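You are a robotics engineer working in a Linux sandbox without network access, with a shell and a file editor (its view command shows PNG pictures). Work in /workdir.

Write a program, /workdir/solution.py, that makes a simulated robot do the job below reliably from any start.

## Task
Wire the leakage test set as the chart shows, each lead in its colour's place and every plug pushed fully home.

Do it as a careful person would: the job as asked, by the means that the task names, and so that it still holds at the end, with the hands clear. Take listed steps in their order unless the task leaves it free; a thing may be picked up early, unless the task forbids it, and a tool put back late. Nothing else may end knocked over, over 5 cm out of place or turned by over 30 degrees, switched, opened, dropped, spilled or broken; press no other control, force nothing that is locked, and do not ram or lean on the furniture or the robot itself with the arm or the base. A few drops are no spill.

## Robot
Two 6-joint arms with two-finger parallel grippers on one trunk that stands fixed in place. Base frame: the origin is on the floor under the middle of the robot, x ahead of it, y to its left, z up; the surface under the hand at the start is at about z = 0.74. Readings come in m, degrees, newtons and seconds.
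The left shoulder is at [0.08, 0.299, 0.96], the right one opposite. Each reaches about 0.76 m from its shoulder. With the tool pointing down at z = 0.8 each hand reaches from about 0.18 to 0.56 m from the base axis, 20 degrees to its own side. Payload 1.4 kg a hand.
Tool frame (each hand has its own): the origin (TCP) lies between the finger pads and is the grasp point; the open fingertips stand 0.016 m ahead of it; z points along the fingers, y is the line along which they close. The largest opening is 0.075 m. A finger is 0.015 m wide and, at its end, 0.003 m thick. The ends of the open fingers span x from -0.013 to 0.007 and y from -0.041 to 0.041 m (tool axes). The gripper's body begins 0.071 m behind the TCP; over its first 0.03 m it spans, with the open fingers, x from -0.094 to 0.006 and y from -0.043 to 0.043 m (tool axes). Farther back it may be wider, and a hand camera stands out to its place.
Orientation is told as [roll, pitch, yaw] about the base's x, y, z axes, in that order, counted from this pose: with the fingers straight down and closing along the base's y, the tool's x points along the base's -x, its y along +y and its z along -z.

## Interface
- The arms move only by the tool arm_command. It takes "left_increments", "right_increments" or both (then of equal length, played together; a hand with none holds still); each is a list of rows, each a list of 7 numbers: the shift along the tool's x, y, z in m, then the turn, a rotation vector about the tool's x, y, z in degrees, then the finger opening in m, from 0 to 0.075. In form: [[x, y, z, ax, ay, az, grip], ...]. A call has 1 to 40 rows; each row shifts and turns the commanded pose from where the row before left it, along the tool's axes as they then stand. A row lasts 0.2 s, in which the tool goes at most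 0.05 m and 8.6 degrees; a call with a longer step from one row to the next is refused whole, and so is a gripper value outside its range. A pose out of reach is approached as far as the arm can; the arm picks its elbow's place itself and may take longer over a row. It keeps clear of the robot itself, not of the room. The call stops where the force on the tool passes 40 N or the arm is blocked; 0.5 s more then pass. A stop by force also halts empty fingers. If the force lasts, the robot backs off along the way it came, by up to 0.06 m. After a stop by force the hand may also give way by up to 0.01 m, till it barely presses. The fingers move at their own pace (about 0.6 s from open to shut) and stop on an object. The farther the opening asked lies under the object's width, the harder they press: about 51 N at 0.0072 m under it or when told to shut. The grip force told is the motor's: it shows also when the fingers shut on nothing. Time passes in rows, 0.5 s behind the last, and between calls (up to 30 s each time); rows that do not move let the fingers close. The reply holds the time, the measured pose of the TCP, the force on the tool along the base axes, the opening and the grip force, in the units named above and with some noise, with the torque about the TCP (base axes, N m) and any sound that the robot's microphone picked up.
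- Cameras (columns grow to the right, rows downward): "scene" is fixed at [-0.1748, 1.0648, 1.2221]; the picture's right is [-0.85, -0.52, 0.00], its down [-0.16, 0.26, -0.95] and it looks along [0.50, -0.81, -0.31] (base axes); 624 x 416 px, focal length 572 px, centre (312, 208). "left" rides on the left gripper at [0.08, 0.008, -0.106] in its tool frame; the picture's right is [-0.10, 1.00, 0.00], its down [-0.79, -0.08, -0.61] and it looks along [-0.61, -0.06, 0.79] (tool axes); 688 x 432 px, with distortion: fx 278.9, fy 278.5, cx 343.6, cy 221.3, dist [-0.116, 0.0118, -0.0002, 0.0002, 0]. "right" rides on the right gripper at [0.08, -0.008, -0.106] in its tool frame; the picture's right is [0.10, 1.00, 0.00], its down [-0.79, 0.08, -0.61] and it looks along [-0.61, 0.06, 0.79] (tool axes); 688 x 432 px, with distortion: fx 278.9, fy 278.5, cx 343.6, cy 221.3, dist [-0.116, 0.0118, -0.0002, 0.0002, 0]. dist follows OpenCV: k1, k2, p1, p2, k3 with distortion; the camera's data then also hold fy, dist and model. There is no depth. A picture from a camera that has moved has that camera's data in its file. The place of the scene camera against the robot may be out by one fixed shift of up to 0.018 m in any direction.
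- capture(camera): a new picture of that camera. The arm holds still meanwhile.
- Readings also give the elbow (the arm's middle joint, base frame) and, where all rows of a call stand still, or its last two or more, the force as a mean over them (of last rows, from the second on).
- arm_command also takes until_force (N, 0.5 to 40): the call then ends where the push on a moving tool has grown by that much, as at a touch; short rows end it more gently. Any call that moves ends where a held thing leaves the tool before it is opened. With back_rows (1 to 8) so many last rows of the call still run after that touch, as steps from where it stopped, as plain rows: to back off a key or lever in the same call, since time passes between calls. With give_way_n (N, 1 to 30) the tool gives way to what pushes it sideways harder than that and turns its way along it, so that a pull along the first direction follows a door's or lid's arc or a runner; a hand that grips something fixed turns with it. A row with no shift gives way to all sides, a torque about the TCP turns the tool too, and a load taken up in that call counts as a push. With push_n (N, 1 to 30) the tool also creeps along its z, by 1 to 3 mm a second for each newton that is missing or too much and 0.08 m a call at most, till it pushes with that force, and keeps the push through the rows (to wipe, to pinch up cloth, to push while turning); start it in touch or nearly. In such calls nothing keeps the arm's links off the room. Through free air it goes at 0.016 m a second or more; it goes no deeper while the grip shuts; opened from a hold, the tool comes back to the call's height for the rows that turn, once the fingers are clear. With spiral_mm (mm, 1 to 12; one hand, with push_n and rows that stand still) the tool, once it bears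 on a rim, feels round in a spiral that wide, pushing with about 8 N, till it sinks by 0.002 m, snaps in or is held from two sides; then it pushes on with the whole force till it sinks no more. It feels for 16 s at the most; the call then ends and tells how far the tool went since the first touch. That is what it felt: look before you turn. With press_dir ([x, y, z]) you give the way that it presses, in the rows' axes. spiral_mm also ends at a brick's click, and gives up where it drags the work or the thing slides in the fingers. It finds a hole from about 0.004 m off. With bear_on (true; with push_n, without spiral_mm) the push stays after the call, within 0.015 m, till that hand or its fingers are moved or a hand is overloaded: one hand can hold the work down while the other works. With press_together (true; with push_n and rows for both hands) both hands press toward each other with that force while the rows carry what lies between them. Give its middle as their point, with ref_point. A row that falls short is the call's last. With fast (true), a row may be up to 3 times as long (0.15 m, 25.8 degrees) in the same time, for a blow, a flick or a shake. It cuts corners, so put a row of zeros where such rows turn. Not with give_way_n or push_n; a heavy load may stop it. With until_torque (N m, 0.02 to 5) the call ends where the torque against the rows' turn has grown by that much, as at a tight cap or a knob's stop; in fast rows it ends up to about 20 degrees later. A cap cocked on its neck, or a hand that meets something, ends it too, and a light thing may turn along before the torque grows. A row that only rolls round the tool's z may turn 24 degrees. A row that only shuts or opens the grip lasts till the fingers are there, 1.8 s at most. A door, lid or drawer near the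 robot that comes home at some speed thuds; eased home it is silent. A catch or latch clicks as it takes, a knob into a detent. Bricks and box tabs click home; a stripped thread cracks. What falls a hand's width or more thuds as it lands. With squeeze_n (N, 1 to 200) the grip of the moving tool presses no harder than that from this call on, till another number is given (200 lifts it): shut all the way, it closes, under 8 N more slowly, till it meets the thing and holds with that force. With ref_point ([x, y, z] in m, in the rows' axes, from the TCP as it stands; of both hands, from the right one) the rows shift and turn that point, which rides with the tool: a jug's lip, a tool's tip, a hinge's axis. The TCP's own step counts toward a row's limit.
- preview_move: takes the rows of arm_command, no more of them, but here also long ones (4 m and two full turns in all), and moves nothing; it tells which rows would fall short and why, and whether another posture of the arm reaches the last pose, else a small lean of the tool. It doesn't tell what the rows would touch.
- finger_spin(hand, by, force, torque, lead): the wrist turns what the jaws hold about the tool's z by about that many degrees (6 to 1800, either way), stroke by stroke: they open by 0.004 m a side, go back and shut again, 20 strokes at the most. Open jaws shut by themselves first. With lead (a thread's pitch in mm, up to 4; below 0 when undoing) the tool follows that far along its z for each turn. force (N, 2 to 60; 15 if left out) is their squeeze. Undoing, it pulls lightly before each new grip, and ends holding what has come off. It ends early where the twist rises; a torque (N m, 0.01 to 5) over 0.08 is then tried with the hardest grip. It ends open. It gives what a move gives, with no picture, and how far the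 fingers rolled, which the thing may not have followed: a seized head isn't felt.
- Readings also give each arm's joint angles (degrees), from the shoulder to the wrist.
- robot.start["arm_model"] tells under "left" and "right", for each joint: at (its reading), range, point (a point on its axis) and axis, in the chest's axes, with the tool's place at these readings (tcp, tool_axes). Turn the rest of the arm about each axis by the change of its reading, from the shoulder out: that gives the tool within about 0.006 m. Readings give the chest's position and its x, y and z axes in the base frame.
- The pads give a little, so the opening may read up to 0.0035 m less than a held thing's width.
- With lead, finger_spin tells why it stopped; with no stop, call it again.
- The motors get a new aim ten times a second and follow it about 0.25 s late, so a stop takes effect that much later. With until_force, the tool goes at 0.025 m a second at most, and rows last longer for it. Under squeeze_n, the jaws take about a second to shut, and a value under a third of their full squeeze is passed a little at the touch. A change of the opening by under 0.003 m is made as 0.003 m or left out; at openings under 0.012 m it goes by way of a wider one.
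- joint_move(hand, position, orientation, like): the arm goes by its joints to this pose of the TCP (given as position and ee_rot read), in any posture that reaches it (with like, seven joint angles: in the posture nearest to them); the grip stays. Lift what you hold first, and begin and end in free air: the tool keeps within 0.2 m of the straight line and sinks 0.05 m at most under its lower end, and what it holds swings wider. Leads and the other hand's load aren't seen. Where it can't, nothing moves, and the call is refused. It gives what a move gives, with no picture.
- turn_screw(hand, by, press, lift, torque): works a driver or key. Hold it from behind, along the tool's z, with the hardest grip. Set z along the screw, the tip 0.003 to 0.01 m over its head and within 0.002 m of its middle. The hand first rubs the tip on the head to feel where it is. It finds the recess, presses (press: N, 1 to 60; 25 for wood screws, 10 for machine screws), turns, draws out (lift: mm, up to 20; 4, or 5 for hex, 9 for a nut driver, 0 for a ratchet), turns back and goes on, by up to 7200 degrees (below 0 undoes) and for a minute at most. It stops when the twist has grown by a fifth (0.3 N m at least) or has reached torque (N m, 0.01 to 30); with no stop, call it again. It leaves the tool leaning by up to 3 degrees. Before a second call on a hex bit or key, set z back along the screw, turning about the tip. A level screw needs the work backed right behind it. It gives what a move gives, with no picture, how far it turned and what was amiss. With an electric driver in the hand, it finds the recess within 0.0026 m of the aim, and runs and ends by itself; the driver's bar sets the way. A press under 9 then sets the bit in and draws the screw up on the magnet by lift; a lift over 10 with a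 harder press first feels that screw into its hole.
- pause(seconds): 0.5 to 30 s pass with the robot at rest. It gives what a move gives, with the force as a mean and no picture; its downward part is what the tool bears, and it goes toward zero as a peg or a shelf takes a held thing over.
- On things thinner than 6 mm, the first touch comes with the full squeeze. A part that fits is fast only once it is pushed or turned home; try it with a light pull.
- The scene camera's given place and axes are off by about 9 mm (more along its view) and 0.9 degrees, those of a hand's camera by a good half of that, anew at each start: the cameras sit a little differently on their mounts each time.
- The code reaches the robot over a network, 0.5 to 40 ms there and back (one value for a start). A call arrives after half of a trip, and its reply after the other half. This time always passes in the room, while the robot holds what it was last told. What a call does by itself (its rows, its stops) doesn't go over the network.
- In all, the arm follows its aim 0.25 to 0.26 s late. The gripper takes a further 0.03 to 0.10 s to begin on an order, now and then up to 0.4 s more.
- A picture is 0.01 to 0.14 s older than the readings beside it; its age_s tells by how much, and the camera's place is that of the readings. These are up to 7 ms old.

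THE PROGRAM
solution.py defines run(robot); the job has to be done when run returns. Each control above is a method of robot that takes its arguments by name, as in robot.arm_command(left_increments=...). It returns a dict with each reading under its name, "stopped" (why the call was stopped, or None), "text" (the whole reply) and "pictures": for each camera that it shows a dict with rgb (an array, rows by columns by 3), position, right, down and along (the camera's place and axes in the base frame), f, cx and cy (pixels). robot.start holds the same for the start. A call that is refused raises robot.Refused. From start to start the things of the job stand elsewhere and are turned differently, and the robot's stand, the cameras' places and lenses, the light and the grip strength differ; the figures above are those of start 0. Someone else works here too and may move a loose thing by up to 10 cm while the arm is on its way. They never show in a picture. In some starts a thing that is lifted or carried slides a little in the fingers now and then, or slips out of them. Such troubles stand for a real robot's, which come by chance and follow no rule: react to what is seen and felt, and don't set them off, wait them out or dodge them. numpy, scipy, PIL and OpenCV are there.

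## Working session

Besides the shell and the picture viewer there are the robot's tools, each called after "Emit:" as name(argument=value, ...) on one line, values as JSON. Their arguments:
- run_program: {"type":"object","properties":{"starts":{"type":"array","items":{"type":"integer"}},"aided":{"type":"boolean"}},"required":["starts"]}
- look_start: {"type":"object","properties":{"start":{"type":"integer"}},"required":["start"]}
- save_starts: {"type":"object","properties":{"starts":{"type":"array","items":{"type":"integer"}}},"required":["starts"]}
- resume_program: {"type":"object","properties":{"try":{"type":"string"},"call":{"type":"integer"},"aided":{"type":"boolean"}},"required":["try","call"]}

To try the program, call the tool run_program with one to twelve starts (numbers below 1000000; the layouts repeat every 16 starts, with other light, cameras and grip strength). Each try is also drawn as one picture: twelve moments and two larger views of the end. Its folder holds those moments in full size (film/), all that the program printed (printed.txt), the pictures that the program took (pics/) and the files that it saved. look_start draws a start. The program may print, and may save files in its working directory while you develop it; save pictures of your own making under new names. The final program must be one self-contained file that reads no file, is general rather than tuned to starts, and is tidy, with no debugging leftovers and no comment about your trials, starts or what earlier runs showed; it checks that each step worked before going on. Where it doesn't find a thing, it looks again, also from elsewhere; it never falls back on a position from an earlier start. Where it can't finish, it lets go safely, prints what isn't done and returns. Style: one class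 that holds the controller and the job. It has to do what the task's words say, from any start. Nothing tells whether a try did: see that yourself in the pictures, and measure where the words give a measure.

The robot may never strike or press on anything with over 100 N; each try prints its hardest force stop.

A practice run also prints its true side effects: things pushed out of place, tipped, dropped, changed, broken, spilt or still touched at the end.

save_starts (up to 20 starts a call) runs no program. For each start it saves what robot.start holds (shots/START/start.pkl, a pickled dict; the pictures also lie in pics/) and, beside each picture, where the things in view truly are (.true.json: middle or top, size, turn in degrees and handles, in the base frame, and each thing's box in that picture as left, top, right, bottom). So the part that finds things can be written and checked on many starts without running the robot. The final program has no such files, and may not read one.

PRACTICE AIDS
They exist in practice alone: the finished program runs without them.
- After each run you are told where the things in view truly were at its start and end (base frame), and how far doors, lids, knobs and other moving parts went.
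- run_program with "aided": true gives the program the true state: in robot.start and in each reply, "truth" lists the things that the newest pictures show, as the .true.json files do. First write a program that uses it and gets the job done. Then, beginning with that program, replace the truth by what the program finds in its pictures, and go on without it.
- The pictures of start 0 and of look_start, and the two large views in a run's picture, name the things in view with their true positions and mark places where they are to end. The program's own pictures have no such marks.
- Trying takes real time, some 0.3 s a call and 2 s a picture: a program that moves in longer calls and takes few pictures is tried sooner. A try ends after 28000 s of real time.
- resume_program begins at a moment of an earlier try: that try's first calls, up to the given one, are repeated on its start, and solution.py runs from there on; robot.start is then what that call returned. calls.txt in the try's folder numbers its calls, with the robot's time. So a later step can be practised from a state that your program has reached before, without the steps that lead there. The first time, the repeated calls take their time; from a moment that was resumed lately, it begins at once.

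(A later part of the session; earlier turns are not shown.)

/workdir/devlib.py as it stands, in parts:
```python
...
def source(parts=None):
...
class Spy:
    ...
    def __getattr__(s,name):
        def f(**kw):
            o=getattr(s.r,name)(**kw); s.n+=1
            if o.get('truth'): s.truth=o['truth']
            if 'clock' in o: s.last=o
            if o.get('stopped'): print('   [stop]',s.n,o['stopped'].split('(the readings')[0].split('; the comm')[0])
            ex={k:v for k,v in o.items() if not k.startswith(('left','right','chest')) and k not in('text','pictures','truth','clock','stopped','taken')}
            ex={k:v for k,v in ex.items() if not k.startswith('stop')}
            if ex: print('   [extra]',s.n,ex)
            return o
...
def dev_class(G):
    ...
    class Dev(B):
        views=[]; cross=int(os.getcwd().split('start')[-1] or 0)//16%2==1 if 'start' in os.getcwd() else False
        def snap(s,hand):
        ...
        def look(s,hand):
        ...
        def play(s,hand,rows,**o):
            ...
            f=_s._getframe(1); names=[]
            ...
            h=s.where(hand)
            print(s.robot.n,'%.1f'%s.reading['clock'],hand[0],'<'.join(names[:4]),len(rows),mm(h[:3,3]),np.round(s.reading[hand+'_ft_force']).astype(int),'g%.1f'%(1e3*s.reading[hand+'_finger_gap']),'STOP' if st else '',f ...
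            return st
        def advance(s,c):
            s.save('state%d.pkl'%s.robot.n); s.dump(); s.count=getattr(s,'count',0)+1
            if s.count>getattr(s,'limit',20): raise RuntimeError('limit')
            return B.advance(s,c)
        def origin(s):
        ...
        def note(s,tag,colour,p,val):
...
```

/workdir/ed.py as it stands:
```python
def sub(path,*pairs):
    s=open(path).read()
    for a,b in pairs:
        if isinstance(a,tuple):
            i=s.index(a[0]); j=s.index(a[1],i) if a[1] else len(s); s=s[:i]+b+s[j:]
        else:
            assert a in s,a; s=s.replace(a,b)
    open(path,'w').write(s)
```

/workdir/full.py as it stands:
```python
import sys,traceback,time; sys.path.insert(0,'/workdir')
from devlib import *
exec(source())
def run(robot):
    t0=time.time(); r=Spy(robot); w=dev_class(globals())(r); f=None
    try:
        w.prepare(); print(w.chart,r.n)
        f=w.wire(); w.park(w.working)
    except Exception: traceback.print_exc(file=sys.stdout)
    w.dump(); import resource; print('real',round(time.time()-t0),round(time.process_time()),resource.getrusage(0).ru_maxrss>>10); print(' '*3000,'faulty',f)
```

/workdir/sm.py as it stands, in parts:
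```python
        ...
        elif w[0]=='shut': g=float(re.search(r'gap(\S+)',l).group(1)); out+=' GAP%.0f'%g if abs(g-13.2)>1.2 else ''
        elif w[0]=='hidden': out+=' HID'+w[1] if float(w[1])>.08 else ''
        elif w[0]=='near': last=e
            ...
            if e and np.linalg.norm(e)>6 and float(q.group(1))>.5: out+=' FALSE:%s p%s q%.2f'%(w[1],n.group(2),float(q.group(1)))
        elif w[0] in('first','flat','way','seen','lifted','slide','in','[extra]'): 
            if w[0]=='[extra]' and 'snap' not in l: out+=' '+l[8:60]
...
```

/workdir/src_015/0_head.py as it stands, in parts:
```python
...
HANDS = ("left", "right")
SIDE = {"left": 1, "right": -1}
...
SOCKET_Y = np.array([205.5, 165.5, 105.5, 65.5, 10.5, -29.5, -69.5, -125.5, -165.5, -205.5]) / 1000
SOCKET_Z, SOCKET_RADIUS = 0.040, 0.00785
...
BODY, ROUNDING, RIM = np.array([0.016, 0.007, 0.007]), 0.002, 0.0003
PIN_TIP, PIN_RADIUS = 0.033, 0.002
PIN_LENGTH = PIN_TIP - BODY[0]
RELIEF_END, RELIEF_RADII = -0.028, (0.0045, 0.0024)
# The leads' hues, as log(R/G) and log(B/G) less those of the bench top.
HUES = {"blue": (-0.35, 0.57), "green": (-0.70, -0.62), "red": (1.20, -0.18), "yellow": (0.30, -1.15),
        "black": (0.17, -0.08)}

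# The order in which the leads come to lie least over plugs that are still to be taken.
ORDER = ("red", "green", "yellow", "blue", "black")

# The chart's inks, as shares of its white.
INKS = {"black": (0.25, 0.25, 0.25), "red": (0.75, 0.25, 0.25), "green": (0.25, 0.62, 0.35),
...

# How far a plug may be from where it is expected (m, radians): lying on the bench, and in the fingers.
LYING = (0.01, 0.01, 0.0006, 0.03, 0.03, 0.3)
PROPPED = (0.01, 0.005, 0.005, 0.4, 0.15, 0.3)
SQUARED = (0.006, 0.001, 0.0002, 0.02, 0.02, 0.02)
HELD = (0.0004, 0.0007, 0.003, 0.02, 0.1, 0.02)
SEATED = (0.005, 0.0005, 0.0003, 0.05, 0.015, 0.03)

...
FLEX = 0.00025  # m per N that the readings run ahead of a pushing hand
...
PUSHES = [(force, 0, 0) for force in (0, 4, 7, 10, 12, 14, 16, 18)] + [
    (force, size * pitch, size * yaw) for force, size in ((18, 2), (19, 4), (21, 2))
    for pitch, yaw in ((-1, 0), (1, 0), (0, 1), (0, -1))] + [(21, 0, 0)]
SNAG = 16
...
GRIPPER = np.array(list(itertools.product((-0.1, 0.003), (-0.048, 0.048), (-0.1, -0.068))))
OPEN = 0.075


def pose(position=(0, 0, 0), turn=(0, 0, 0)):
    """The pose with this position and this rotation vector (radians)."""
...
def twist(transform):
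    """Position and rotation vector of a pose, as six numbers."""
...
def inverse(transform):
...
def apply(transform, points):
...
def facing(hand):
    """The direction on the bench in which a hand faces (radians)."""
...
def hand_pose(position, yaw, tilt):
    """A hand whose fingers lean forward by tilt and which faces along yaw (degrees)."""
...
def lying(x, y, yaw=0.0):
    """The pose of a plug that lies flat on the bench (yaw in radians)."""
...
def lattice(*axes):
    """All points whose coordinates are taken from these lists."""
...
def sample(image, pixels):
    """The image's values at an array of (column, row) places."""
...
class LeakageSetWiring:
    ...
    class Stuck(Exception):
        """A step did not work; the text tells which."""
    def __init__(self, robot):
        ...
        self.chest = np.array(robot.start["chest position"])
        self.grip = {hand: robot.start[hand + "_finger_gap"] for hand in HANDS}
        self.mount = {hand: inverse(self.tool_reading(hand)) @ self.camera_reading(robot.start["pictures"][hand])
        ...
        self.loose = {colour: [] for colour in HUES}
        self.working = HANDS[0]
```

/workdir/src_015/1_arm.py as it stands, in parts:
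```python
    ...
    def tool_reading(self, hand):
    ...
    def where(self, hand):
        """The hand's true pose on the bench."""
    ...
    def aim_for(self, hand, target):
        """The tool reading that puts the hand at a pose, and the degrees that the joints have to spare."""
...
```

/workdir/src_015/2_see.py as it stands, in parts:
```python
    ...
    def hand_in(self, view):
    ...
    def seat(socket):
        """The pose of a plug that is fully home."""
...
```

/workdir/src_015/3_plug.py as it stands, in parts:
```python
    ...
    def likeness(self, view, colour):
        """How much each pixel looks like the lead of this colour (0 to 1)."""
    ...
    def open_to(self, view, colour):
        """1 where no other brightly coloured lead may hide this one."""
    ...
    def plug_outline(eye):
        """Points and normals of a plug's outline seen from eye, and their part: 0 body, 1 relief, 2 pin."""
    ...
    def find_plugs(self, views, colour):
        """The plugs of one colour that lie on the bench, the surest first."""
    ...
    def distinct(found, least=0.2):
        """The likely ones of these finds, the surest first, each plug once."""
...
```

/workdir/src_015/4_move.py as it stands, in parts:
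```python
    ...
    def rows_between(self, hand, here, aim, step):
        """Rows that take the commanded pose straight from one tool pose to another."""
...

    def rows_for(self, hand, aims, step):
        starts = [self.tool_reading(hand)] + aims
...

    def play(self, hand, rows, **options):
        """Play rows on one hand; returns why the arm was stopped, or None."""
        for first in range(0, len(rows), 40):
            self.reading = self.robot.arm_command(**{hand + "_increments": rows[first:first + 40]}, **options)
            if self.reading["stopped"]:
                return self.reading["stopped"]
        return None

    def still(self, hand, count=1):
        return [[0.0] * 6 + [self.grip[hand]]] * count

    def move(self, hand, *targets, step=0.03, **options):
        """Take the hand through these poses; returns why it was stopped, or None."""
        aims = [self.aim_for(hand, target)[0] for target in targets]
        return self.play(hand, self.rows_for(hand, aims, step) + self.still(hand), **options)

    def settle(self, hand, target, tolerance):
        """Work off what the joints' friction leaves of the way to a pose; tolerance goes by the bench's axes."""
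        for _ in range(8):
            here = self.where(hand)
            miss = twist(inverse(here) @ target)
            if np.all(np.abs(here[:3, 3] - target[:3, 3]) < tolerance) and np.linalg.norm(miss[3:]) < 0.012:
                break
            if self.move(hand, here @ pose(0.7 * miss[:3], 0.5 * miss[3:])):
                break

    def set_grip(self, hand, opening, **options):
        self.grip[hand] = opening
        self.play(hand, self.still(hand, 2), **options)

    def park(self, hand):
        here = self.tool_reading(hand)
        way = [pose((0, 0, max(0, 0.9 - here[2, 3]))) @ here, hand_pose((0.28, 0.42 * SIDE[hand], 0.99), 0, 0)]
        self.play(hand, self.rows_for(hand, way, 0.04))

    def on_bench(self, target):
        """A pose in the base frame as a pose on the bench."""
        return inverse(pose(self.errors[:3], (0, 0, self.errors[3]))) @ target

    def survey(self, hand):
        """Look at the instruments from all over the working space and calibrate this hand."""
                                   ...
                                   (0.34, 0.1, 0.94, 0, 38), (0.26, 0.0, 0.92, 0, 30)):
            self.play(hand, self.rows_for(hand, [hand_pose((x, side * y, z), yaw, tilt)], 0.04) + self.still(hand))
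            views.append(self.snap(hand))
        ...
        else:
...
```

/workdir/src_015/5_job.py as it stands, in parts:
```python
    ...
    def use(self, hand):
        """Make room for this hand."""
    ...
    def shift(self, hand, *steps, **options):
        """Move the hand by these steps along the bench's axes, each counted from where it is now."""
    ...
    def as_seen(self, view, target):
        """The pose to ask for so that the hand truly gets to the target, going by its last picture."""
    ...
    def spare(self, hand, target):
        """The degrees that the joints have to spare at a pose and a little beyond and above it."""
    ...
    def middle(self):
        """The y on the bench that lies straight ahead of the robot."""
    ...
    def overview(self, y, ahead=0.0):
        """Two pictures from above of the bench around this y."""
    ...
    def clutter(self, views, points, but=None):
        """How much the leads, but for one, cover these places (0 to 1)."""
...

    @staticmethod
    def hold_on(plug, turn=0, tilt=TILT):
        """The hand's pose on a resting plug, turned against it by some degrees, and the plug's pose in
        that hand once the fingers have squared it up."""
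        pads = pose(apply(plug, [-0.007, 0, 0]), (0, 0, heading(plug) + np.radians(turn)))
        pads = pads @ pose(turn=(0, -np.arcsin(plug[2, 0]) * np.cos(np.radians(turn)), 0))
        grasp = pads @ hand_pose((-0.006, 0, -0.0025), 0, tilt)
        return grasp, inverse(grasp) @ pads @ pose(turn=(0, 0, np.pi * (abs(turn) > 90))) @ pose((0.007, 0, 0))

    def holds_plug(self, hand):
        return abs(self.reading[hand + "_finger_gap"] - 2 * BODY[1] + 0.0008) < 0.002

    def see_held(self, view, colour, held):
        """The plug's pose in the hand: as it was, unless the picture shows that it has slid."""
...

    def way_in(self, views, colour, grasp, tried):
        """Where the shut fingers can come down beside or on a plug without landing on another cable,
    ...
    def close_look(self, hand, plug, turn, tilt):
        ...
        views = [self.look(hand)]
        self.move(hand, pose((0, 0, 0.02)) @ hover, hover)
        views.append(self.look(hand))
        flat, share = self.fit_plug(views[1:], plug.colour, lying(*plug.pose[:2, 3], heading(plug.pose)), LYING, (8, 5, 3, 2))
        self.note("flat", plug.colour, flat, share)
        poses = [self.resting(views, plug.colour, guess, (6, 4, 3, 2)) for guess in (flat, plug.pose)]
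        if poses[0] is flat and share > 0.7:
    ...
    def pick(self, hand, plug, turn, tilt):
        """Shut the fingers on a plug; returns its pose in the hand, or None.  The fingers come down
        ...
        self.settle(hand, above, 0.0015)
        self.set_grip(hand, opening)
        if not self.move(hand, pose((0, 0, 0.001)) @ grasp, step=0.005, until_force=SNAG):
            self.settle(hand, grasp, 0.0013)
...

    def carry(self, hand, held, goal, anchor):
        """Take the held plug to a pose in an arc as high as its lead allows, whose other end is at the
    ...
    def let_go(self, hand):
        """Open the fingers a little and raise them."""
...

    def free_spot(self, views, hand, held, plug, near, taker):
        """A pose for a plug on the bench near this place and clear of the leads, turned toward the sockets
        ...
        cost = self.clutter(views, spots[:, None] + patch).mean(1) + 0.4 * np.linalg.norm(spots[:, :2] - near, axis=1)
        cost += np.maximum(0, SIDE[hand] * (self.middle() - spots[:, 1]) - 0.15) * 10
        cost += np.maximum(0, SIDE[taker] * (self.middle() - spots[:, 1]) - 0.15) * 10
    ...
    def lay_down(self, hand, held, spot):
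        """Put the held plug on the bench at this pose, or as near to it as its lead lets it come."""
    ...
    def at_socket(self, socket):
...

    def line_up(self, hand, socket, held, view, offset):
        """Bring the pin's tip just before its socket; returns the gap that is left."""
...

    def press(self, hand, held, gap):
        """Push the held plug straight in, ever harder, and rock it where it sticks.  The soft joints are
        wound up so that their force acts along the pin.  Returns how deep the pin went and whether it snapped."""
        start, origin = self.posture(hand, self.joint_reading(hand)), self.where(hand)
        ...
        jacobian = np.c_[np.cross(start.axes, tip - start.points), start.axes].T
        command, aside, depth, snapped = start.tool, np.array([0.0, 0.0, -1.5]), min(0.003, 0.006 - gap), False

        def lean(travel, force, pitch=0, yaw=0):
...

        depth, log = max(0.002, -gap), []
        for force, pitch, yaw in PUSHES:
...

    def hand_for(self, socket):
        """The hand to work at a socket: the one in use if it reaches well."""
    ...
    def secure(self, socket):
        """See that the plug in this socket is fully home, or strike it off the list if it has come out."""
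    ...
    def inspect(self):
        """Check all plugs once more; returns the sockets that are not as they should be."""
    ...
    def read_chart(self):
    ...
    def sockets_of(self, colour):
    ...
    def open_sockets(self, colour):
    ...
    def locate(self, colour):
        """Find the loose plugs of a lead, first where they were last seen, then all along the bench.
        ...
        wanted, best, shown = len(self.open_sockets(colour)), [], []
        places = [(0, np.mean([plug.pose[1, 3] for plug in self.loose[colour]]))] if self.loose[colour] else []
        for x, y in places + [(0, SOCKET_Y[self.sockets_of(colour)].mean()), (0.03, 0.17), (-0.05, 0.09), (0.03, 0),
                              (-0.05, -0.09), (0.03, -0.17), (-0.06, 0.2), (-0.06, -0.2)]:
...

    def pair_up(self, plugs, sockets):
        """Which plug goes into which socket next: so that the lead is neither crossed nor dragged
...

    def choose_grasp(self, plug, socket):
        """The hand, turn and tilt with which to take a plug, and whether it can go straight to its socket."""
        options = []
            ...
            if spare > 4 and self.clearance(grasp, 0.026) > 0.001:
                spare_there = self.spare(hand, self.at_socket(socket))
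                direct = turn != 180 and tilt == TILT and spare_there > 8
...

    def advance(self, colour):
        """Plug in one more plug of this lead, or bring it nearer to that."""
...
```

View /workdir/v/m.png

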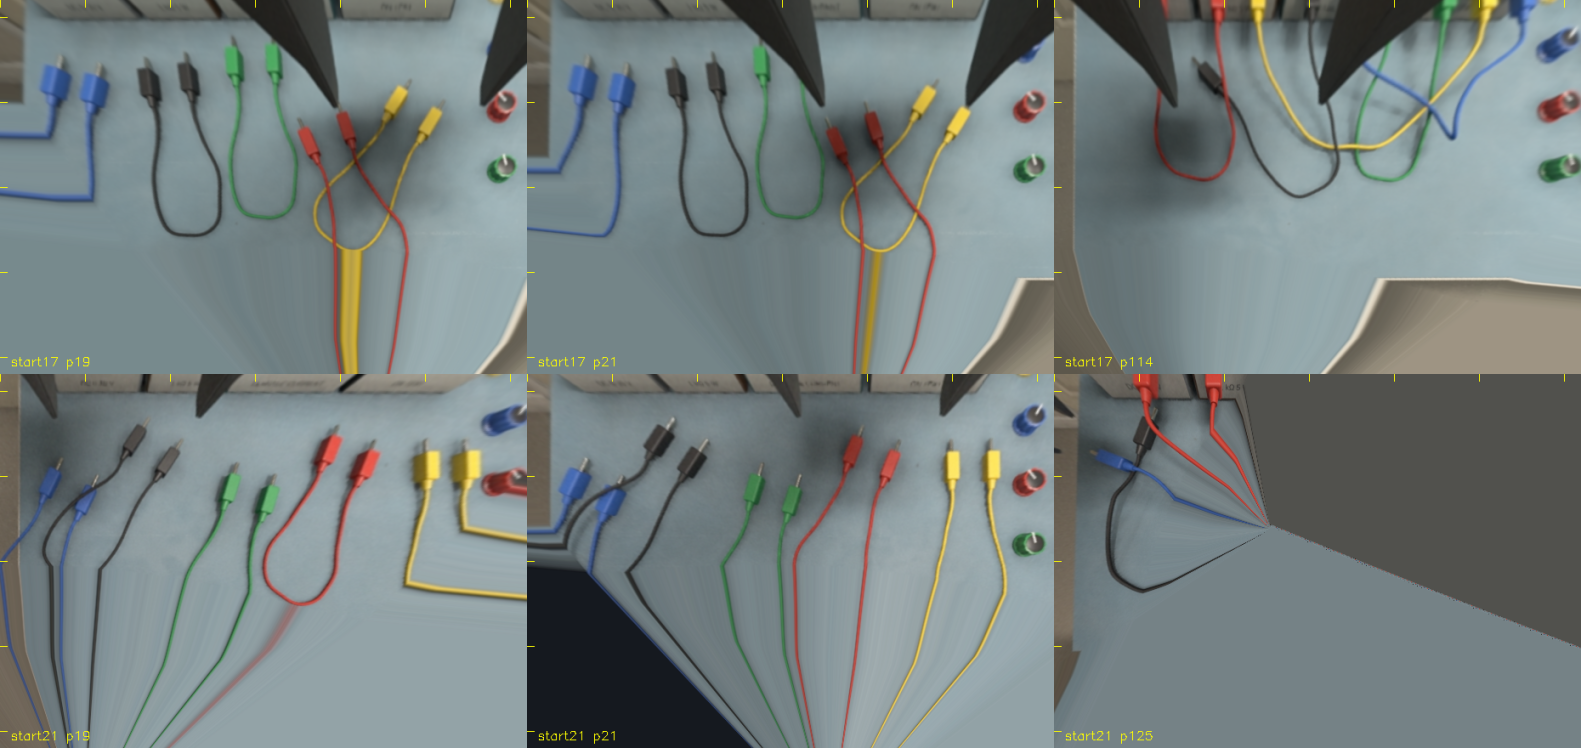

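```bash
cd /workdir; cat > e1.py <<'EOF'
from ed import sub
sub('src/0_head.py',
 (('# The order in which the leads come','# The chart\'s inks'),'''# One half of the loop in which a plugged lead hangs, as x and the y from its middle, and the room to leave it (m).
LOOP, LOOP_ROOM = ((-0.15, 0.047), (-0.19, 0.015)), 0.02

'''),
 (('HUES = {','\n\n# One half'),'''HUES = {"black": (0.17, -0.08), "red": (1.20, -0.18), "green": (-0.70, -0.62), "yellow": (0.30, -1.15),
        "blue": (-0.35, 0.57)}'''),
 ('HELD = (0.0004, 0.0007, 0.003, 0.02, 0.1, 0.02)\n',''),
 ('SQUARED = (0.006, 0.001, 0.0002, 0.02, 0.02, 0.02)\n',''),
 ('lying on the bench, and in the fingers.','on the bench, on a cable, in a socket.'),
 ('OPEN = 0.075\n','OPEN = 0.075\nOUT_OF_REACH = "out of reach"\n'),
 ('{hand: robot.start[hand + "_finger_gap"] for hand in HANDS}','{hand: OPEN for hand in HANDS}'),
 ('        self.working = HANDS[0]\n','''        self.order = list(HUES)
        self.mistaken = []
        self.ways_tried = []
        self.working = HANDS[0]
'''))
sub('src/4_move.py',
 (('    def rows_for','    def settle'),'''    def play(self, hand, rows, **options):
        """Play rows on one hand; returns why they were cut short, or None."""
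        for first in range(0, len(rows), 40):
            self.reading = self.robot.arm_command(**{hand + "_increments": rows[first:first + 40]}, **options)
            if self.reading["stopped"] or OUT_OF_REACH in self.reading["text"]:
                return self.reading["stopped"] or OUT_OF_REACH
        return None

    def still(self, hand, count=1):
        return [[0.0] * 6 + [self.grip[hand]]] * count

    def follow(self, hand, aims, step, **options):
        """Take the tool's reading through these poses, passing over those on the way that are out of
        reach; returns why it did not get to the last one, or None."""
        while True:
            starts = [self.tool_reading(hand)] + aims
            rows = [row for here, aim in zip(starts, aims) for row in self.rows_between(hand, here, aim, step)]
            stopped = self.play(hand, rows + self.still(hand), **options)
            if stopped != OUT_OF_REACH or len(aims) == 1:
                return stopped
            distances = [np.linalg.norm(aim[:3, 3] - self.reading[hand + "_position"]) for aim in aims[:-1]]
            aims = aims[np.argmin(distances) + 1:]

    def move(self, hand, *targets, step=0.03, **options):
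        """Take the hand through these poses on the bench; returns why it was stopped, or None."""
        return self.follow(hand, [self.aim_for(hand, target)[0] for target in targets], step, **options)

'''),
 (('    def park','    def on_bench'),'''    def park(self, hand):
        """Take a hand up and out to its own side."""
        here, rest = self.tool_reading(hand), hand_pose((0.28, 0.42 * SIDE[hand], 0.99), 0, 0)
        if self.follow(hand, [pose((0, 0, max(0, 0.9 - here[2, 3]))) @ here, rest], 0.04):
            self.reading = self.robot.joint_move(hand=hand, position=rest[:3, 3].tolist(), orientation=[0, 0, 0],
                                                 like=list(self.robot.start[hand + "_joint angles"]))

'''),
 ('self.play(hand, self.rows_for(hand, [hand_pose((x, side * y, z), yaw, tilt)], 0.04) + self.still(hand))','self.follow(hand, [hand_pose((x, side * y, z), yaw, tilt)], 0.04)'))
sub('src/5_job.py',
 (('    def see_held','    def way_in'),'''    def slide(self, view, held):
        """How far the plug has risen and pivoted (radians) between the pads, by the edges in the picture."""
        expected, logs = self.hand_in(view) @ held, np.log(view.rgb + 10)
        down, across = np.gradient(logs, axis=(0, 1))
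        ridges = (2 * logs - np.roll(logs, 2, 0) - np.roll(logs, -2, 0)).mean(2)
        rises, pivots = np.arange(-0.012, 0.0061, 0.00025), np.radians(np.arange(-48, 13, 1.5))
        rear_edge = np.linspace([-0.0154, -0.005, 0.0064], [-0.0154, 0.005, 0.0064], 7)

        def strength(image, points):
            values = sample(image, self.pixels(view, points + rises[:, None, None] * expected[:3, 2]))
            values = np.linalg.norm(values, axis=2) if values.ndim == 3 else values
            return (values / (np.abs(values) + 0.15)).mean(1)

        scores = []
        for pivot in pivots:
            plug = expected @ pose(turn=(0, pivot, 0))
            points, normals, kinds = self.plug_outline(apply(inverse(plug), view.pose[:3, 3]))
            level = (kinds == 0) & (np.abs(normals[:, 1]) < 0.75)
            scores.append(sum(strength(down, apply(plug, points[level & (end * points[:, 0] > 0)])) for end in (-1, 1))
                          + 0.5 * strength(across, apply(plug, points[kinds == 1]))
                          + strength(ridges, apply(plug, rear_edge)) - 0.25 * min(1, abs(pivot) / 0.1))
        pivot, rise = np.unravel_index(np.argmax(scores), np.shape(scores))
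        print("   slide %.1f %.1f %.2f" % (rises[rise] * 1e3 - 0.45, np.degrees(pivots[pivot]), np.max(scores)))
        return rises[rise] - 0.00045, pivots[pivot]

    def see_held(self, view, held, leeway=0.005):
        """The plug's pose in the hand as the picture shows it, or None if it has slid too far or is gone."""
        rise, pivot = self.slide(view, held)
        if not self.holds_plug(view.hand) or abs(rise) > leeway or abs(pivot) > np.radians(10):
            return None
        trust = 0.5 if abs(rise) < 0.0015 and abs(pivot) < np.radians(3) else 1
        return held @ pose((0, 0, trust * rise), (0, trust * pivot, 0))

    def held_alone(self, view, colour, held):
        """Whether the held plug is of this colour and no other cable runs over it between the fingers."""
        top = lattice(np.linspace(-0.011, 0.011, 9), np.linspace(-0.004, 0.004, 11), [BODY[2]])
        pixels = self.pixels(view, apply(self.hand_in(view) @ held, top))
        edges = np.linalg.norm(sample(np.dstack(np.gradient(np.log(view.rgb + 10), axis=(0, 1))), pixels), axis=1)
        own = colour == "black" or sample(self.likeness(view, colour), pixels).mean() > 0.5
        print("   hidden %.2f %.2f %.2f" % (1 - sample(self.open_to(view, colour), pixels).mean(), (edges > 0.15).mean(), sample(self.likeness(view, colour), pixels).mean()))
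        return own and sample(self.open_to(view, colour), pixels).mean() > 0.85 and (edges > 0.15).mean() < 0.35

'''),
 ('''        self.move(hand, pose((0, 0, 0.02)) @ hover, hover)
        views.append(self.look(hand))
''','''        self.move(hand, pose((0, 0, 0.02)) @ hover, hover)
        if np.linalg.norm((self.where(hand) - hover)[:3, 3]) > 0.02:
            raise self.Stuck("the %s hand does not get to a %s plug" % (hand, plug.colour))
        views.append(self.look(hand))
'''),
 (('        self.set_grip(hand, opening)\n        if not self.move','    def carry'),'''        for narrower, aside in ((0, 0), (0.005, 0), (0, 0.0035), (0, -0.0035)):
            target = grasp @ pose((0, aside, 0))
            self.set_grip(hand, opening - narrower)
            if not self.move(hand, pose((0, 0, 0.001)) @ target, step=0.005, until_force=SNAG):
                self.settle(hand, target, 0.0013)
            if self.where(hand)[2, 3] < grasp[2, 3] + 0.005:
                break
            self.move(hand, above, step=0.005)
            self.settle(hand, above, 0.0015)
        self.set_grip(hand, 0.0)
        if self.reading[hand + "_finger_gap"] < 0.007:
            self.note("shut", plug.colour, seen, 0)
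            self.let_go(hand)
            return None
        view = self.look(hand)
        off = twist(inverse(self.hand_in(view) @ held) @ self.hold_on(seen)[0] @ self.hold_on(seen)[1])
        held = held @ pose(np.clip(off[:3], -0.004, 0.004) * [1, 0, 1], off[3:] * [0, 1, 0])
        self.note("shut", plug.colour, self.hand_in(view) @ held, self.hand_in(view)[2, 3])
        return held

    def lift(self, hand, colour, held):
        """Raise the plug a little; returns whether it comes freely and sits well in the fingers."""
        back = -0.01 * (self.where(hand) @ held)[:3, 0]
        if not self.holds_plug(hand) or self.shift(hand, back + [0, 0, 0.006], back + [0, 0, 0.04], until_force=SNAG):
            return False
        view = self.look(hand)
        self.note("lifted", colour, self.hand_in(view) @ held, 0)
        if held[1, 1] > 0:
            held = self.see_held(view, held, 0.0015 + 0.001 * len(self.ways_tried))
        return held is not None and self.holds_plug(hand) and self.held_alone(view, colour, held)

'''),
 (('    def free_spot','        cost += np.maximum(0, SIDE[hand]'),'''    def overhang(self, colours, places):
        """How far these places lie within the loops of such leads when plugged in (below 0: outside them)."""
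        depths = [np.full(len(places), -1.0)]
        for colour in colours:
            left, right = SOCKET_Y[self.sockets_of(colour)]
            halves = [[(0, end), (-0.06, end)] + [(x, (left + right) / 2 + side * y) for x, y in LOOP]
                      for end, side in ((left, 1), (right, -1))]
            loop = np.float32(halves[0] + halves[1][::-1])
            depths.append([cv2.pointPolygonTest(loop, (float(place[0]), float(place[1])), True) for place in places])
        return np.max(depths, 0)

    def covered(self, plugs, order):
        """Those of these plugs over which other leads come to hang if the leads are plugged in this order."""
        return [plug for plug in plugs if self.overhang(order[:order.index(plug.colour)], [plug.pose[:, 3]])[0] > -LOOP_ROOM]

    def free_spot(self, views, hand, held, plug, near, taker):
        """A pose for a plug on the bench near this place and clear of the leads, turned toward the sockets
        as far as the hand can, and in reach of the taker."""
        patch = lattice(np.arange(-0.033, 0.037, 0.003), np.arange(-0.018, 0.019, 0.003), (0.003, 0.025))
        spots = lattice(np.arange(-0.24, -0.065, 0.01), np.arange(-0.22, 0.241, 0.01), [0])
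        hanging = set(self.order[:self.order.index(plug.colour)] + list(self.plugged.values())) - {plug.colour}
        cost = self.clutter(views, spots[:, None] + patch).mean(1) + 0.6 * np.linalg.norm(spots[:, :2] - near, axis=1)
        cost += np.maximum(0, self.overhang(hanging, spots) + 1.5 * LOOP_ROOM) * 10
'''),
 (('    def line_up','    def press'),'''    def line_up(self, hand, socket, held, offset):
        """Bring the pin's tip just before its socket; returns the plug's pose in the hand and the gap that
        is left, or None for both if the plug has slid too far."""
        target = pose(offset - [PIN_LENGTH + 0.004, 0, 0]) @ self.seat(socket)
        for tries in range(6):
            view = self.look(hand)
            seen = self.see_held(view, held)
            if seen is None:
                return None, None
            self.note("near", self.chart[socket], self.hand_in(view) @ seen, 0)
            miss = apply(self.hand_in(view) @ seen, [PIN_TIP, 0, 0]) - [0, SOCKET_Y[socket], SOCKET_Z] - offset
            if tries == 5 or tries and np.linalg.norm(miss[1:]) < 0.0009:
                return seen, -miss[0]
            aim = self.as_seen(view, target @ inverse(seen))
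            self.move(hand, aim, step=0.008)
            self.settle(hand, aim, (0.0015, 0.0005, 0.0005))

'''),
 ('''wound up so that their force acts along the pin.  Returns how deep the pin went and whether it snapped."""''',
  '''wound up so that their force acts along the pin.  Returns how deep the pin got, whether it went
        into the hole and whether it snapped home."""'''),
 ('command, aside, depth, snapped = start.tool, np.array([0.0, 0.0, -1.5]), min(0.003, 0.006 - gap), False','command, aside = start.tool, np.array([0.0, 0.0, -1.5])'),
 (('        depth, log = max','    def hand_for'),'''        depth, depths, entered, snapped = max(0.002, -gap), {}, False, False
        log = []  # dev
        for force, pitch, yaw in PUSHES:
            stopped = lean(gap + depth + FLEX * force, force, pitch, yaw)
            depths[force] = self.where(hand)[0, 3] - origin[0, 3] - gap - FLEX * force
            log.append("%d/%d/%d:%.1f(%.0f,%.0f,%.0f)" % (force, pitch, yaw, depths[force] * 1e3, *self.reading[hand + "_ft_force"]))  # dev
            if stopped or snapped:
                entered = not stopped
                break
            depth = depths[force] if force else depth
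            snapped = "snap" in str(self.reading.get("heard"))
            entered = entered or force == 12 and (depth > 0.011 or depth - depths[4] > 0.003)
            if force >= 12 and not (entered or snapped):
                break
            if force >= 7:
                aside[1:] += 0.4 * (bench.T @ self.reading[hand + "_ft_force"])[1:]
        print("   press", *log, snapped)
        if entered or snapped:
            lean(gap + depth, 1.5)
        else:
            lean(gap + depth - 0.002, 0)
        return depth, entered, snapped

    def insert(self, hand, socket, held, anchor):
        """Take the held plug to its socket and push it in; returns whether it was left there."""
        before = pose((-PIN_LENGTH - 0.018, 0, 0)) @ self.seat(socket)
        if not self.carry(hand, held, before, anchor):
            return False
        for offset in np.array([[0, 0, 0], [0, 0, 0], [0, 0, 0.002], [0, 0, -0.002]]):
            seen, gap = self.line_up(hand, socket, held, offset)
            if seen is None:
                return False
            depth, entered, snapped = self.press(hand, seen, gap)
            if snapped or entered and self.see_held(self.look(hand), seen) is not None:
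                return True
            if not entered and abs(depth - 0.0025) > 0.002:
                held = held @ pose((np.clip(0.0025 - depth, -0.005, 0.005), 0, 0))
            self.shift(hand, (-0.018 - max(0, depth), 0, 0))
            if not self.holds_plug(hand):
                return True
        return False

'''),
 (('        places = [(0, np.mean','        for x, y in places'),'''        places = []
        if self.loose[colour]:
            x, y = np.mean([plug.pose[:2, 3] for plug in self.loose[colour]], 0)
            places = [(np.clip(x + 0.12, -0.07, 0.03), y)]
'''),
 (('    def pair_up','    def choose_grasp'),'''    @staticmethod
    def pair_up(plugs, sockets):
        """Which plug goes into which socket next: the plug on the sockets' side, and into the farther
        socket unless that drags the other plug along."""
        side = np.sign(SOCKET_Y[sockets].mean() - np.mean([plug.pose[1, 3] for plug in plugs]))
        plugs = sorted(plugs, key=lambda plug: -side * plug.pose[1, 3])
        sockets = sorted(sockets, key=lambda socket: -side * SOCKET_Y[socket])
        drags = abs(SOCKET_Y[sockets[0]] - plugs[-1].pose[1, 3]) > 0.34
        return plugs[0], sockets[-1 if drags else 0]

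'''),
 ('''whether it can go straight to its socket."""''','''whether it can go straight to this socket."""'''),
 ('spare_there = self.spare(hand, self.at_socket(socket))','spare_there = 0 if socket is None else self.spare(hand, self.at_socket(socket))'),
 (('    def advance',None),'''    def handle(self, plugs, plug, socket, views):
        """Take one of a lead's loose plugs into a socket or nearer to it; with no socket, to a free spot."""
        colour = plug.colour
        ends = [self.seat(other) @ pose((RELIEF_END, 0, 0)) for other in self.sockets_of(colour) if other in self.plugged]
        anchor = (ends + [other.pose for other in plugs if other is not plug] + [plug.pose])[0][:3, 3]
        hand, turn, tilt, direct = self.choose_grasp(plug, socket)
        print(colour, socket, hand, turn, tilt, direct)
        self.use(hand)
        if socket is not None and not direct:
            views = views + self.overview(self.middle(), -0.05)
        held = self.pick(hand, plug, turn, tilt)
        if held is None:
            return
        near, taker = plug.pose[:2, 3], hand
        if self.lift(hand, colour, held):
            self.ways_tried = []
            if direct and self.insert(hand, socket, held, anchor):
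                self.plugged[socket] = colour
                self.loose[colour] = [other for other in plugs if other is not plug]
                self.let_go(hand)
                self.secure(socket)
                return
            if socket is not None and not direct:
                near, taker = (-0.11, SOCKET_Y[socket]), self.hand_for(socket)
                self.carry(hand, held, pose((0, 0, 0.03)) @ self.free_spot(views, hand, held, plug, near, taker), anchor)
        if self.reading[hand + "_finger_gap"] > 0.007:
            plug.pose = self.free_spot(views, hand, held, plug, near, taker)
            self.lay_down(hand, held, plug.pose)
            self.note("laid", colour, plug.pose, 0)

    def make_room(self, colour):
        """Take this lead's plugs out of the space over which earlier leads will hang."""
        for _ in range(3):
            if self.covered(self.loose[colour], self.order):
                plugs, views = self.locate(colour)
                for plug in self.covered(plugs, self.order)[:1]:
                    self.handle(plugs, plug, None, views)

    def plug_in(self, colour):
        """Plug in what is loose of this lead."""
        for _ in range(7):
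            if self.open_sockets(colour):
                plugs, views = self.locate(colour)
                self.handle(plugs, *self.pair_up(plugs, self.open_sockets(colour)), views)

    def attempt(self, step, *arguments):
        """Run one step of the job; if it gets stuck, tell why and put down what the hand holds."""
        try:
            return step(*arguments)
        except (self.Stuck, self.robot.Refused) as reason:
            print("Put off:", reason)
        hand = self.working
        if self.grip[hand] == 0 and self.holds_plug(hand):
            here = self.where(hand)
            self.lay_down(hand, self.hold_on(lying(0, 0))[1], lying(min(here[0, 3], -0.09), here[1, 3], facing(here)))
        return None

    def prepare(self):
        """Calibrate both hands, read the chart, find the leads and choose their order."""
        for hand in ("right", "left"):
            self.use(hand)
            self.survey(hand)
        self.chart = self.read_chart()
        found = {colour: [] for colour in HUES}
        for y in (0.13, -0.13):
            views = self.overview(y)
            for colour in HUES:
                found[colour] += self.find_plugs(views, colour)
        for colour in HUES:
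            self.loose[colour] = self.distinct(found[colour], 0.42)[:2]
        plugs = sum(self.loose.values(), [])
        self.order = list(min(itertools.permutations(HUES),
                              key=lambda order: len(self.covered(plugs, order)) + 1.5 * (order != tuple(HUES))))

    def wire(self):
        """Plug the leads in and check them; returns the sockets that are not done."""
        for colour in self.order[::-1]:
            self.attempt(self.make_room, colour)
        for _ in range(3):
            for colour in self.order:
                self.attempt(self.plug_in, colour)
            faulty = self.inspect()
            if not faulty:
                break
        return faulty
'''))
sub('devlib.py',
 ("views=[]; cross=int(os.getcwd().split('start')[-1] or 0)//16%2==1 if 'start' in os.getcwd() else False","views=[]"),
 ("def advance(s,c):","def locate(s,c):"),("B.advance(s,c)","B.locate(s,c)"),("'limit',20","'limit',24"),
 ("'STOP' if st else ''","str(st)[:12] if st else ''"),
 ("            ex={k:v for k,v in o.items()","            if 'out of reach' in o.get('text',''): print('   [short]',s.n,o['text'].split('out of reach')[1].split('\\n')[0][-90:])\n            ex={k:v for k,v in o.items()"))
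sub('full.py',("print(w.chart,r.n)","print(w.chart,w.order,r.n)"))
sub('sm.py',
 ("elif w[0]=='hidden': out+=' HID'+w[1] if float(w[1])>.08 else ''","elif w[0]=='hidden': out+=' HID'+'/'.join(w[1:]) if float(w[1])>.08 or float(w[2])>.25 or float(w[3])<.6 else ''\n        elif w[0]=='slide': out+=' SL%s/%s'%(w[1],w[2]) if abs(float(w[1]))>2 or abs(float(w[2]))>4 else ''\n        elif w[0]=='laid': out+=' laid'+re.search(r'\\[.*?\\]',l).group(0)\n        elif w[0]=='[short]': out+=' SHORT'+w[1]"),
 ("'lifted','slide',","'lifted',"))
EOF
python3 e1.py && python3 -c "
from devlib import *
exec(source())
W=LeakageSetWiring
print(W.hold_on(lying(0,0))[1].round(3)); print(W.hold_on(lying(0,0),180)[1].round(3))
"; cp full.py solution.py; grep -n "rows_for\|SQUARED\|HELD\|ORDER\|snagged" src/*.py
```

```text
[[-0.883  0.    -0.469 -0.013]
 [ 0.     1.     0.     0.   ]
 [ 0.469  0.    -0.883  0.004]
 [ 0.     0.     0.     1.   ]]
[[ 0.883  0.    -0.469 -0.   ]
 [ 0.    -1.     0.     0.   ]
 [-0.469 -0.    -0.883 -0.003]
 [ 0.     0.     0.     1.   ]]
src/0_head.py:127:    values = cv2.remap(image, padded, None, cv2.INTER_LINEAR, borderMode=cv2.BORDER_REPLICATE)
src/2_see.py:174:                                               borderMode=cv2.BORDER_REPLICATE) for k in (1.4, 0.6))
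```

```bash
cd /workdir; python3 - <<'EOF'
from ed import sub
sub('src/5_job.py',('''            self.note("laid", colour, plug.pose, 0)
''','''            self.note("laid", colour, plug.pose, 0)
        else:
            self.let_go(hand)
'''))
EOF
python3 -m pyflakes <(python3 -c "from devlib import *; print(source())") 2>&1 | head
```

```text
python3.13: No module named pyflakes
```

Emit:
run_program(starts=[0,15,18], aided=true)

```text
start 0: the program ran to its end; ended at 1248 s after 820 calls; force stops 1, the hardest at 40 N; side effects: none; picture: runs/017_start0/film.png
truly, at the start (base frame, m): blue test lead middle [0.37, 0.304, 0.743]; blue banana plug middle [0.475, 0.361, 0.747], turned -72.0 degrees; blue banana plug middle [0.49, 0.317, 0.747], turned -72.0 degrees; black test lead middle [0.282, 0.244, 0.743]; black banana plug middle [0.404, 0.253, 0.747], turned -97.0 degrees; black banana plug middle [0.394, 0.206, 0.747], turned -97.0 degrees; green test lead middle [0.303, 0.134, 0.744]; green banana plug middle [0.42, 0.159, 0.747], turned -87.0 degrees; green banana plug middle [0.421, 0.113, 0.747], turned -94.0 degrees; red test lead middle [0.346, 0.092, 0.743]; red banana plug middle [0.456, 0.043, 0.747], turned -125.0 degrees; red banana plug middle [0.429, 0.006, 0.747], turned -123.0 degrees; yellow test lead middle [0.286, -0.046, 0.743]; yellow banana plug middle [0.406, -0.042, 0.747], turned -99.0 degrees; yellow banana plug middle [0.398, -0.088, 0.747], turned -99.0 degrees; dial panel middle [0.38, -0.388, 0.768], turned -90.0 degrees
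truly, at the end (base frame, m): blue test lead middle [0.407, -0.003, 0.759]; blue banana plug middle [0.532, 0.098, 0.78], turned -90.0 degrees; blue banana plug middle [0.439, -0.082, 0.749], turned -91.0 degrees; black test lead middle [0.425, 0.237, 0.758]; black banana plug middle [0.532, 0.333, 0.78], turned -90.0 degrees; black banana plug middle [0.532, 0.138, 0.78], turned -90.0 degrees; green test lead middle [0.422, 0.033, 0.763]; green banana plug middle [0.532, 0.002, 0.78], turned -90.0 degrees; green banana plug middle [0.532, 0.058, 0.78], turned -84.0 degrees; red test lead middle [0.417, 0.255, 0.759]; red banana plug middle [0.532, 0.293, 0.78], turned -90.0 degrees; red banana plug middle [0.532, 0.233, 0.78], turned -90.0 degrees; yellow test lead middle [0.43, 0.076, 0.759]; yellow banana plug middle [0.532, 0.193, 0.78], turned -90.0 degrees; yellow banana plug middle [0.532, -0.038, 0.78], turned -90.0 degrees; dial panel middle [0.38, -0.388, 0.768], turned -90.0 degrees
                                                                                                                                                                                                                                                                                                                                                                                                                                                                                                                                                                                                                                                                                                                                                                                                                                                                                                                                                                                                                                                                                                                                                                                                                                                                                                                                                                                                                                          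                                                                                                                                                                                                                                                                                                                                                                                                                                                                                                                                                                                                                                                                                                                                                                                                                                                                                                                                                                                                                                                                                                                                              faulty None

start 15: the program ran to its end; ended at 70 s after 59 calls; force stops 0; side effects: none; picture: runs/017_start15/film.png
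truly, at the start (base frame, m): blue test lead middle [0.287, 0.076, 0.743]; blue banana plug middle [0.391, 0.136, 0.747], turned -71.0 degrees; blue banana plug middle [0.406, 0.092, 0.747], turned -71.0 degrees; black test lead middle [0.376, 0.112, 0.744]; black banana plug middle [0.496, 0.129, 0.747], turned -96.0 degrees; black banana plug middle [0.491, 0.083, 0.747], turned -96.0 degrees; green test lead middle [0.354, 0.003, 0.743]; green banana plug middle [0.471, 0.032, 0.747], turned -87.0 degrees; green banana plug middle [0.473, -0.014, 0.747], turned -87.0 degrees; red test lead middle [0.357, -0.091, 0.743]; red banana plug middle [0.475, -0.113, 0.747], turned -112.0 degrees; red banana plug middle [0.458, -0.156, 0.747], turned -112.0 degrees; yellow test lead middle [0.339, -0.267, 0.743]; yellow banana plug middle [0.459, -0.264, 0.747], turned -100.0 degrees; yellow banana plug middle [0.451, -0.31, 0.747], turned -100.0 degrees; green pointer knob middle [0.36, -0.36, 0.749], turned -75.0 degrees
truly, at the end (base frame, m): blue test lead middle [0.287, 0.076, 0.743]; blue banana plug middle [0.391, 0.136, 0.747], turned -71.0 degrees; blue banana plug middle [0.406, 0.092, 0.747], turned -71.0 degrees; black test lead middle [0.376, 0.112, 0.744]; black banana plug middle [0.496, 0.129, 0.747], turned -96.0 degrees; black banana plug middle [0.491, 0.083, 0.747], turned -96.0 degrees; green test lead middle [0.354, 0.003, 0.743]; green banana plug middle [0.471, 0.032, 0.747], turned -87.0 degrees; green banana plug middle [0.473, -0.014, 0.747], turned -87.0 degrees; red test lead middle [0.357, -0.091, 0.743]; red banana plug middle [0.475, -0.113, 0.747], turned -112.0 degrees; red banana plug middle [0.458, -0.156, 0.747], turned -112.0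 degrees; yellow test lead middle [0.339, -0.267, 0.743]; yellow banana plug middle [0.459, -0.264, 0.747], turned -100.0 degrees; yellow banana plug middle [0.451, -0.31, 0.747], turned -100.0 degrees; red pointer knob middle [0.432, -0.36, 0.749], turned -50.0 degrees
                                                                                                                                                                                                                                                                                                                                                                                                                                                                                                                                                                                                                                                                                                                                                                                                                                                                                                                                                                                                                                                                                                                                                                                                                                                                                                                                                                                                                                                                                                                                                                                                                                                                                                                                                                                                                                                                                                                                                                                                                                                                                                                                                                                                                 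                                                                                                                                                                                                                                                                                                                                                                       faulty None

start 18: the program ran to its end; ended at 1203 s after 743 calls; force stops 0; side effects: none; picture: runs/017_start18/film.png
truly, at the start (base frame, m): blue test lead middle [0.301, 0.216, 0.744]; blue banana plug middle [0.392, 0.296, 0.747], turned -58.0 degrees; blue banana plug middle [0.415, 0.256, 0.747], turned -59.0 degrees; black test lead middle [0.325, 0.231, 0.743]; black banana plug middle [0.439, 0.193, 0.747], turned -119.0 degrees; black banana plug middle [0.417, 0.153, 0.747], turned -120.0 degrees; green test lead middle [0.295, 0.106, 0.743]; green banana plug middle [0.415, 0.094, 0.747], turned -107.0 degrees; green banana plug middle [0.402, 0.05, 0.747], turned -107.0 degrees; red test lead middle [0.298, -0.024, 0.743]; red banana plug middle [0.417, -0.009, 0.747], turned -94.0 degrees; red banana plug middle [0.414, -0.055, 0.747], turned -94.0 degrees; yellow test lead middle [0.29, -0.142, 0.743]; yellow banana plug middle [0.395, -0.098, 0.747], turned -68.0 degrees; yellow banana plug middle [0.412, -0.14, 0.747], turned -68.0 degrees; dial panel middle [0.33, -0.438, 0.768], turned -90.0 degrees
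truly, at the end (base frame, m): blue test lead middle [0.336, 0.181, 0.766]; blue banana plug middle [0.379, 0.305, 0.747], turned 72.0 degrees; blue banana plug middle [0.239, 0.218, 0.75], turned 18.0 degrees; black test lead middle [0.371, 0.208, 0.759]; black banana plug middle [0.462, 0.216, 0.747], turned -126.0 degrees; black banana plug middle [0.417, 0.121, 0.749], turned 78.0 degrees; green test lead middle [0.3, 0.023, 0.744]; green banana plug middle [0.4, -0.051, 0.747], turned -111.0 degrees; green banana plug middle [0.401, 0.051, 0.747], turned -76.0 degrees; red test lead middle [0.366, 0.209, 0.76]; red banana plug middle [0.482, 0.243, 0.78], turned -90.0 degrees; red banana plug middle [0.482, 0.183, 0.78], turned -90.0 degrees; yellow test lead middle [0.381, 0.035, 0.76]; yellow banana plug middle [0.482, 0.143, 0.78], turned -90.0 degrees; yellow banana plug middle [0.482, -0.088, 0.78], turned -90.0 degrees; green pointer knob middle [0.31, -0.21, 0.749], turned -75.0 degrees
                                                                                                                                                                                                                                                                                                                                                                                                                                                                                                                                                                                                                                                                                                                                                                                                                                                                                                                                                                                                                                                                                                                                                                                                                                                                                                                                                                                                                                      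                                                                                                                                                                                                                                                                                                                                                                                                                                                                                                                                                                                                                                                                                                                                                                                                                                                                                                                                                                                                                                                                                                                                                  faulty None
```

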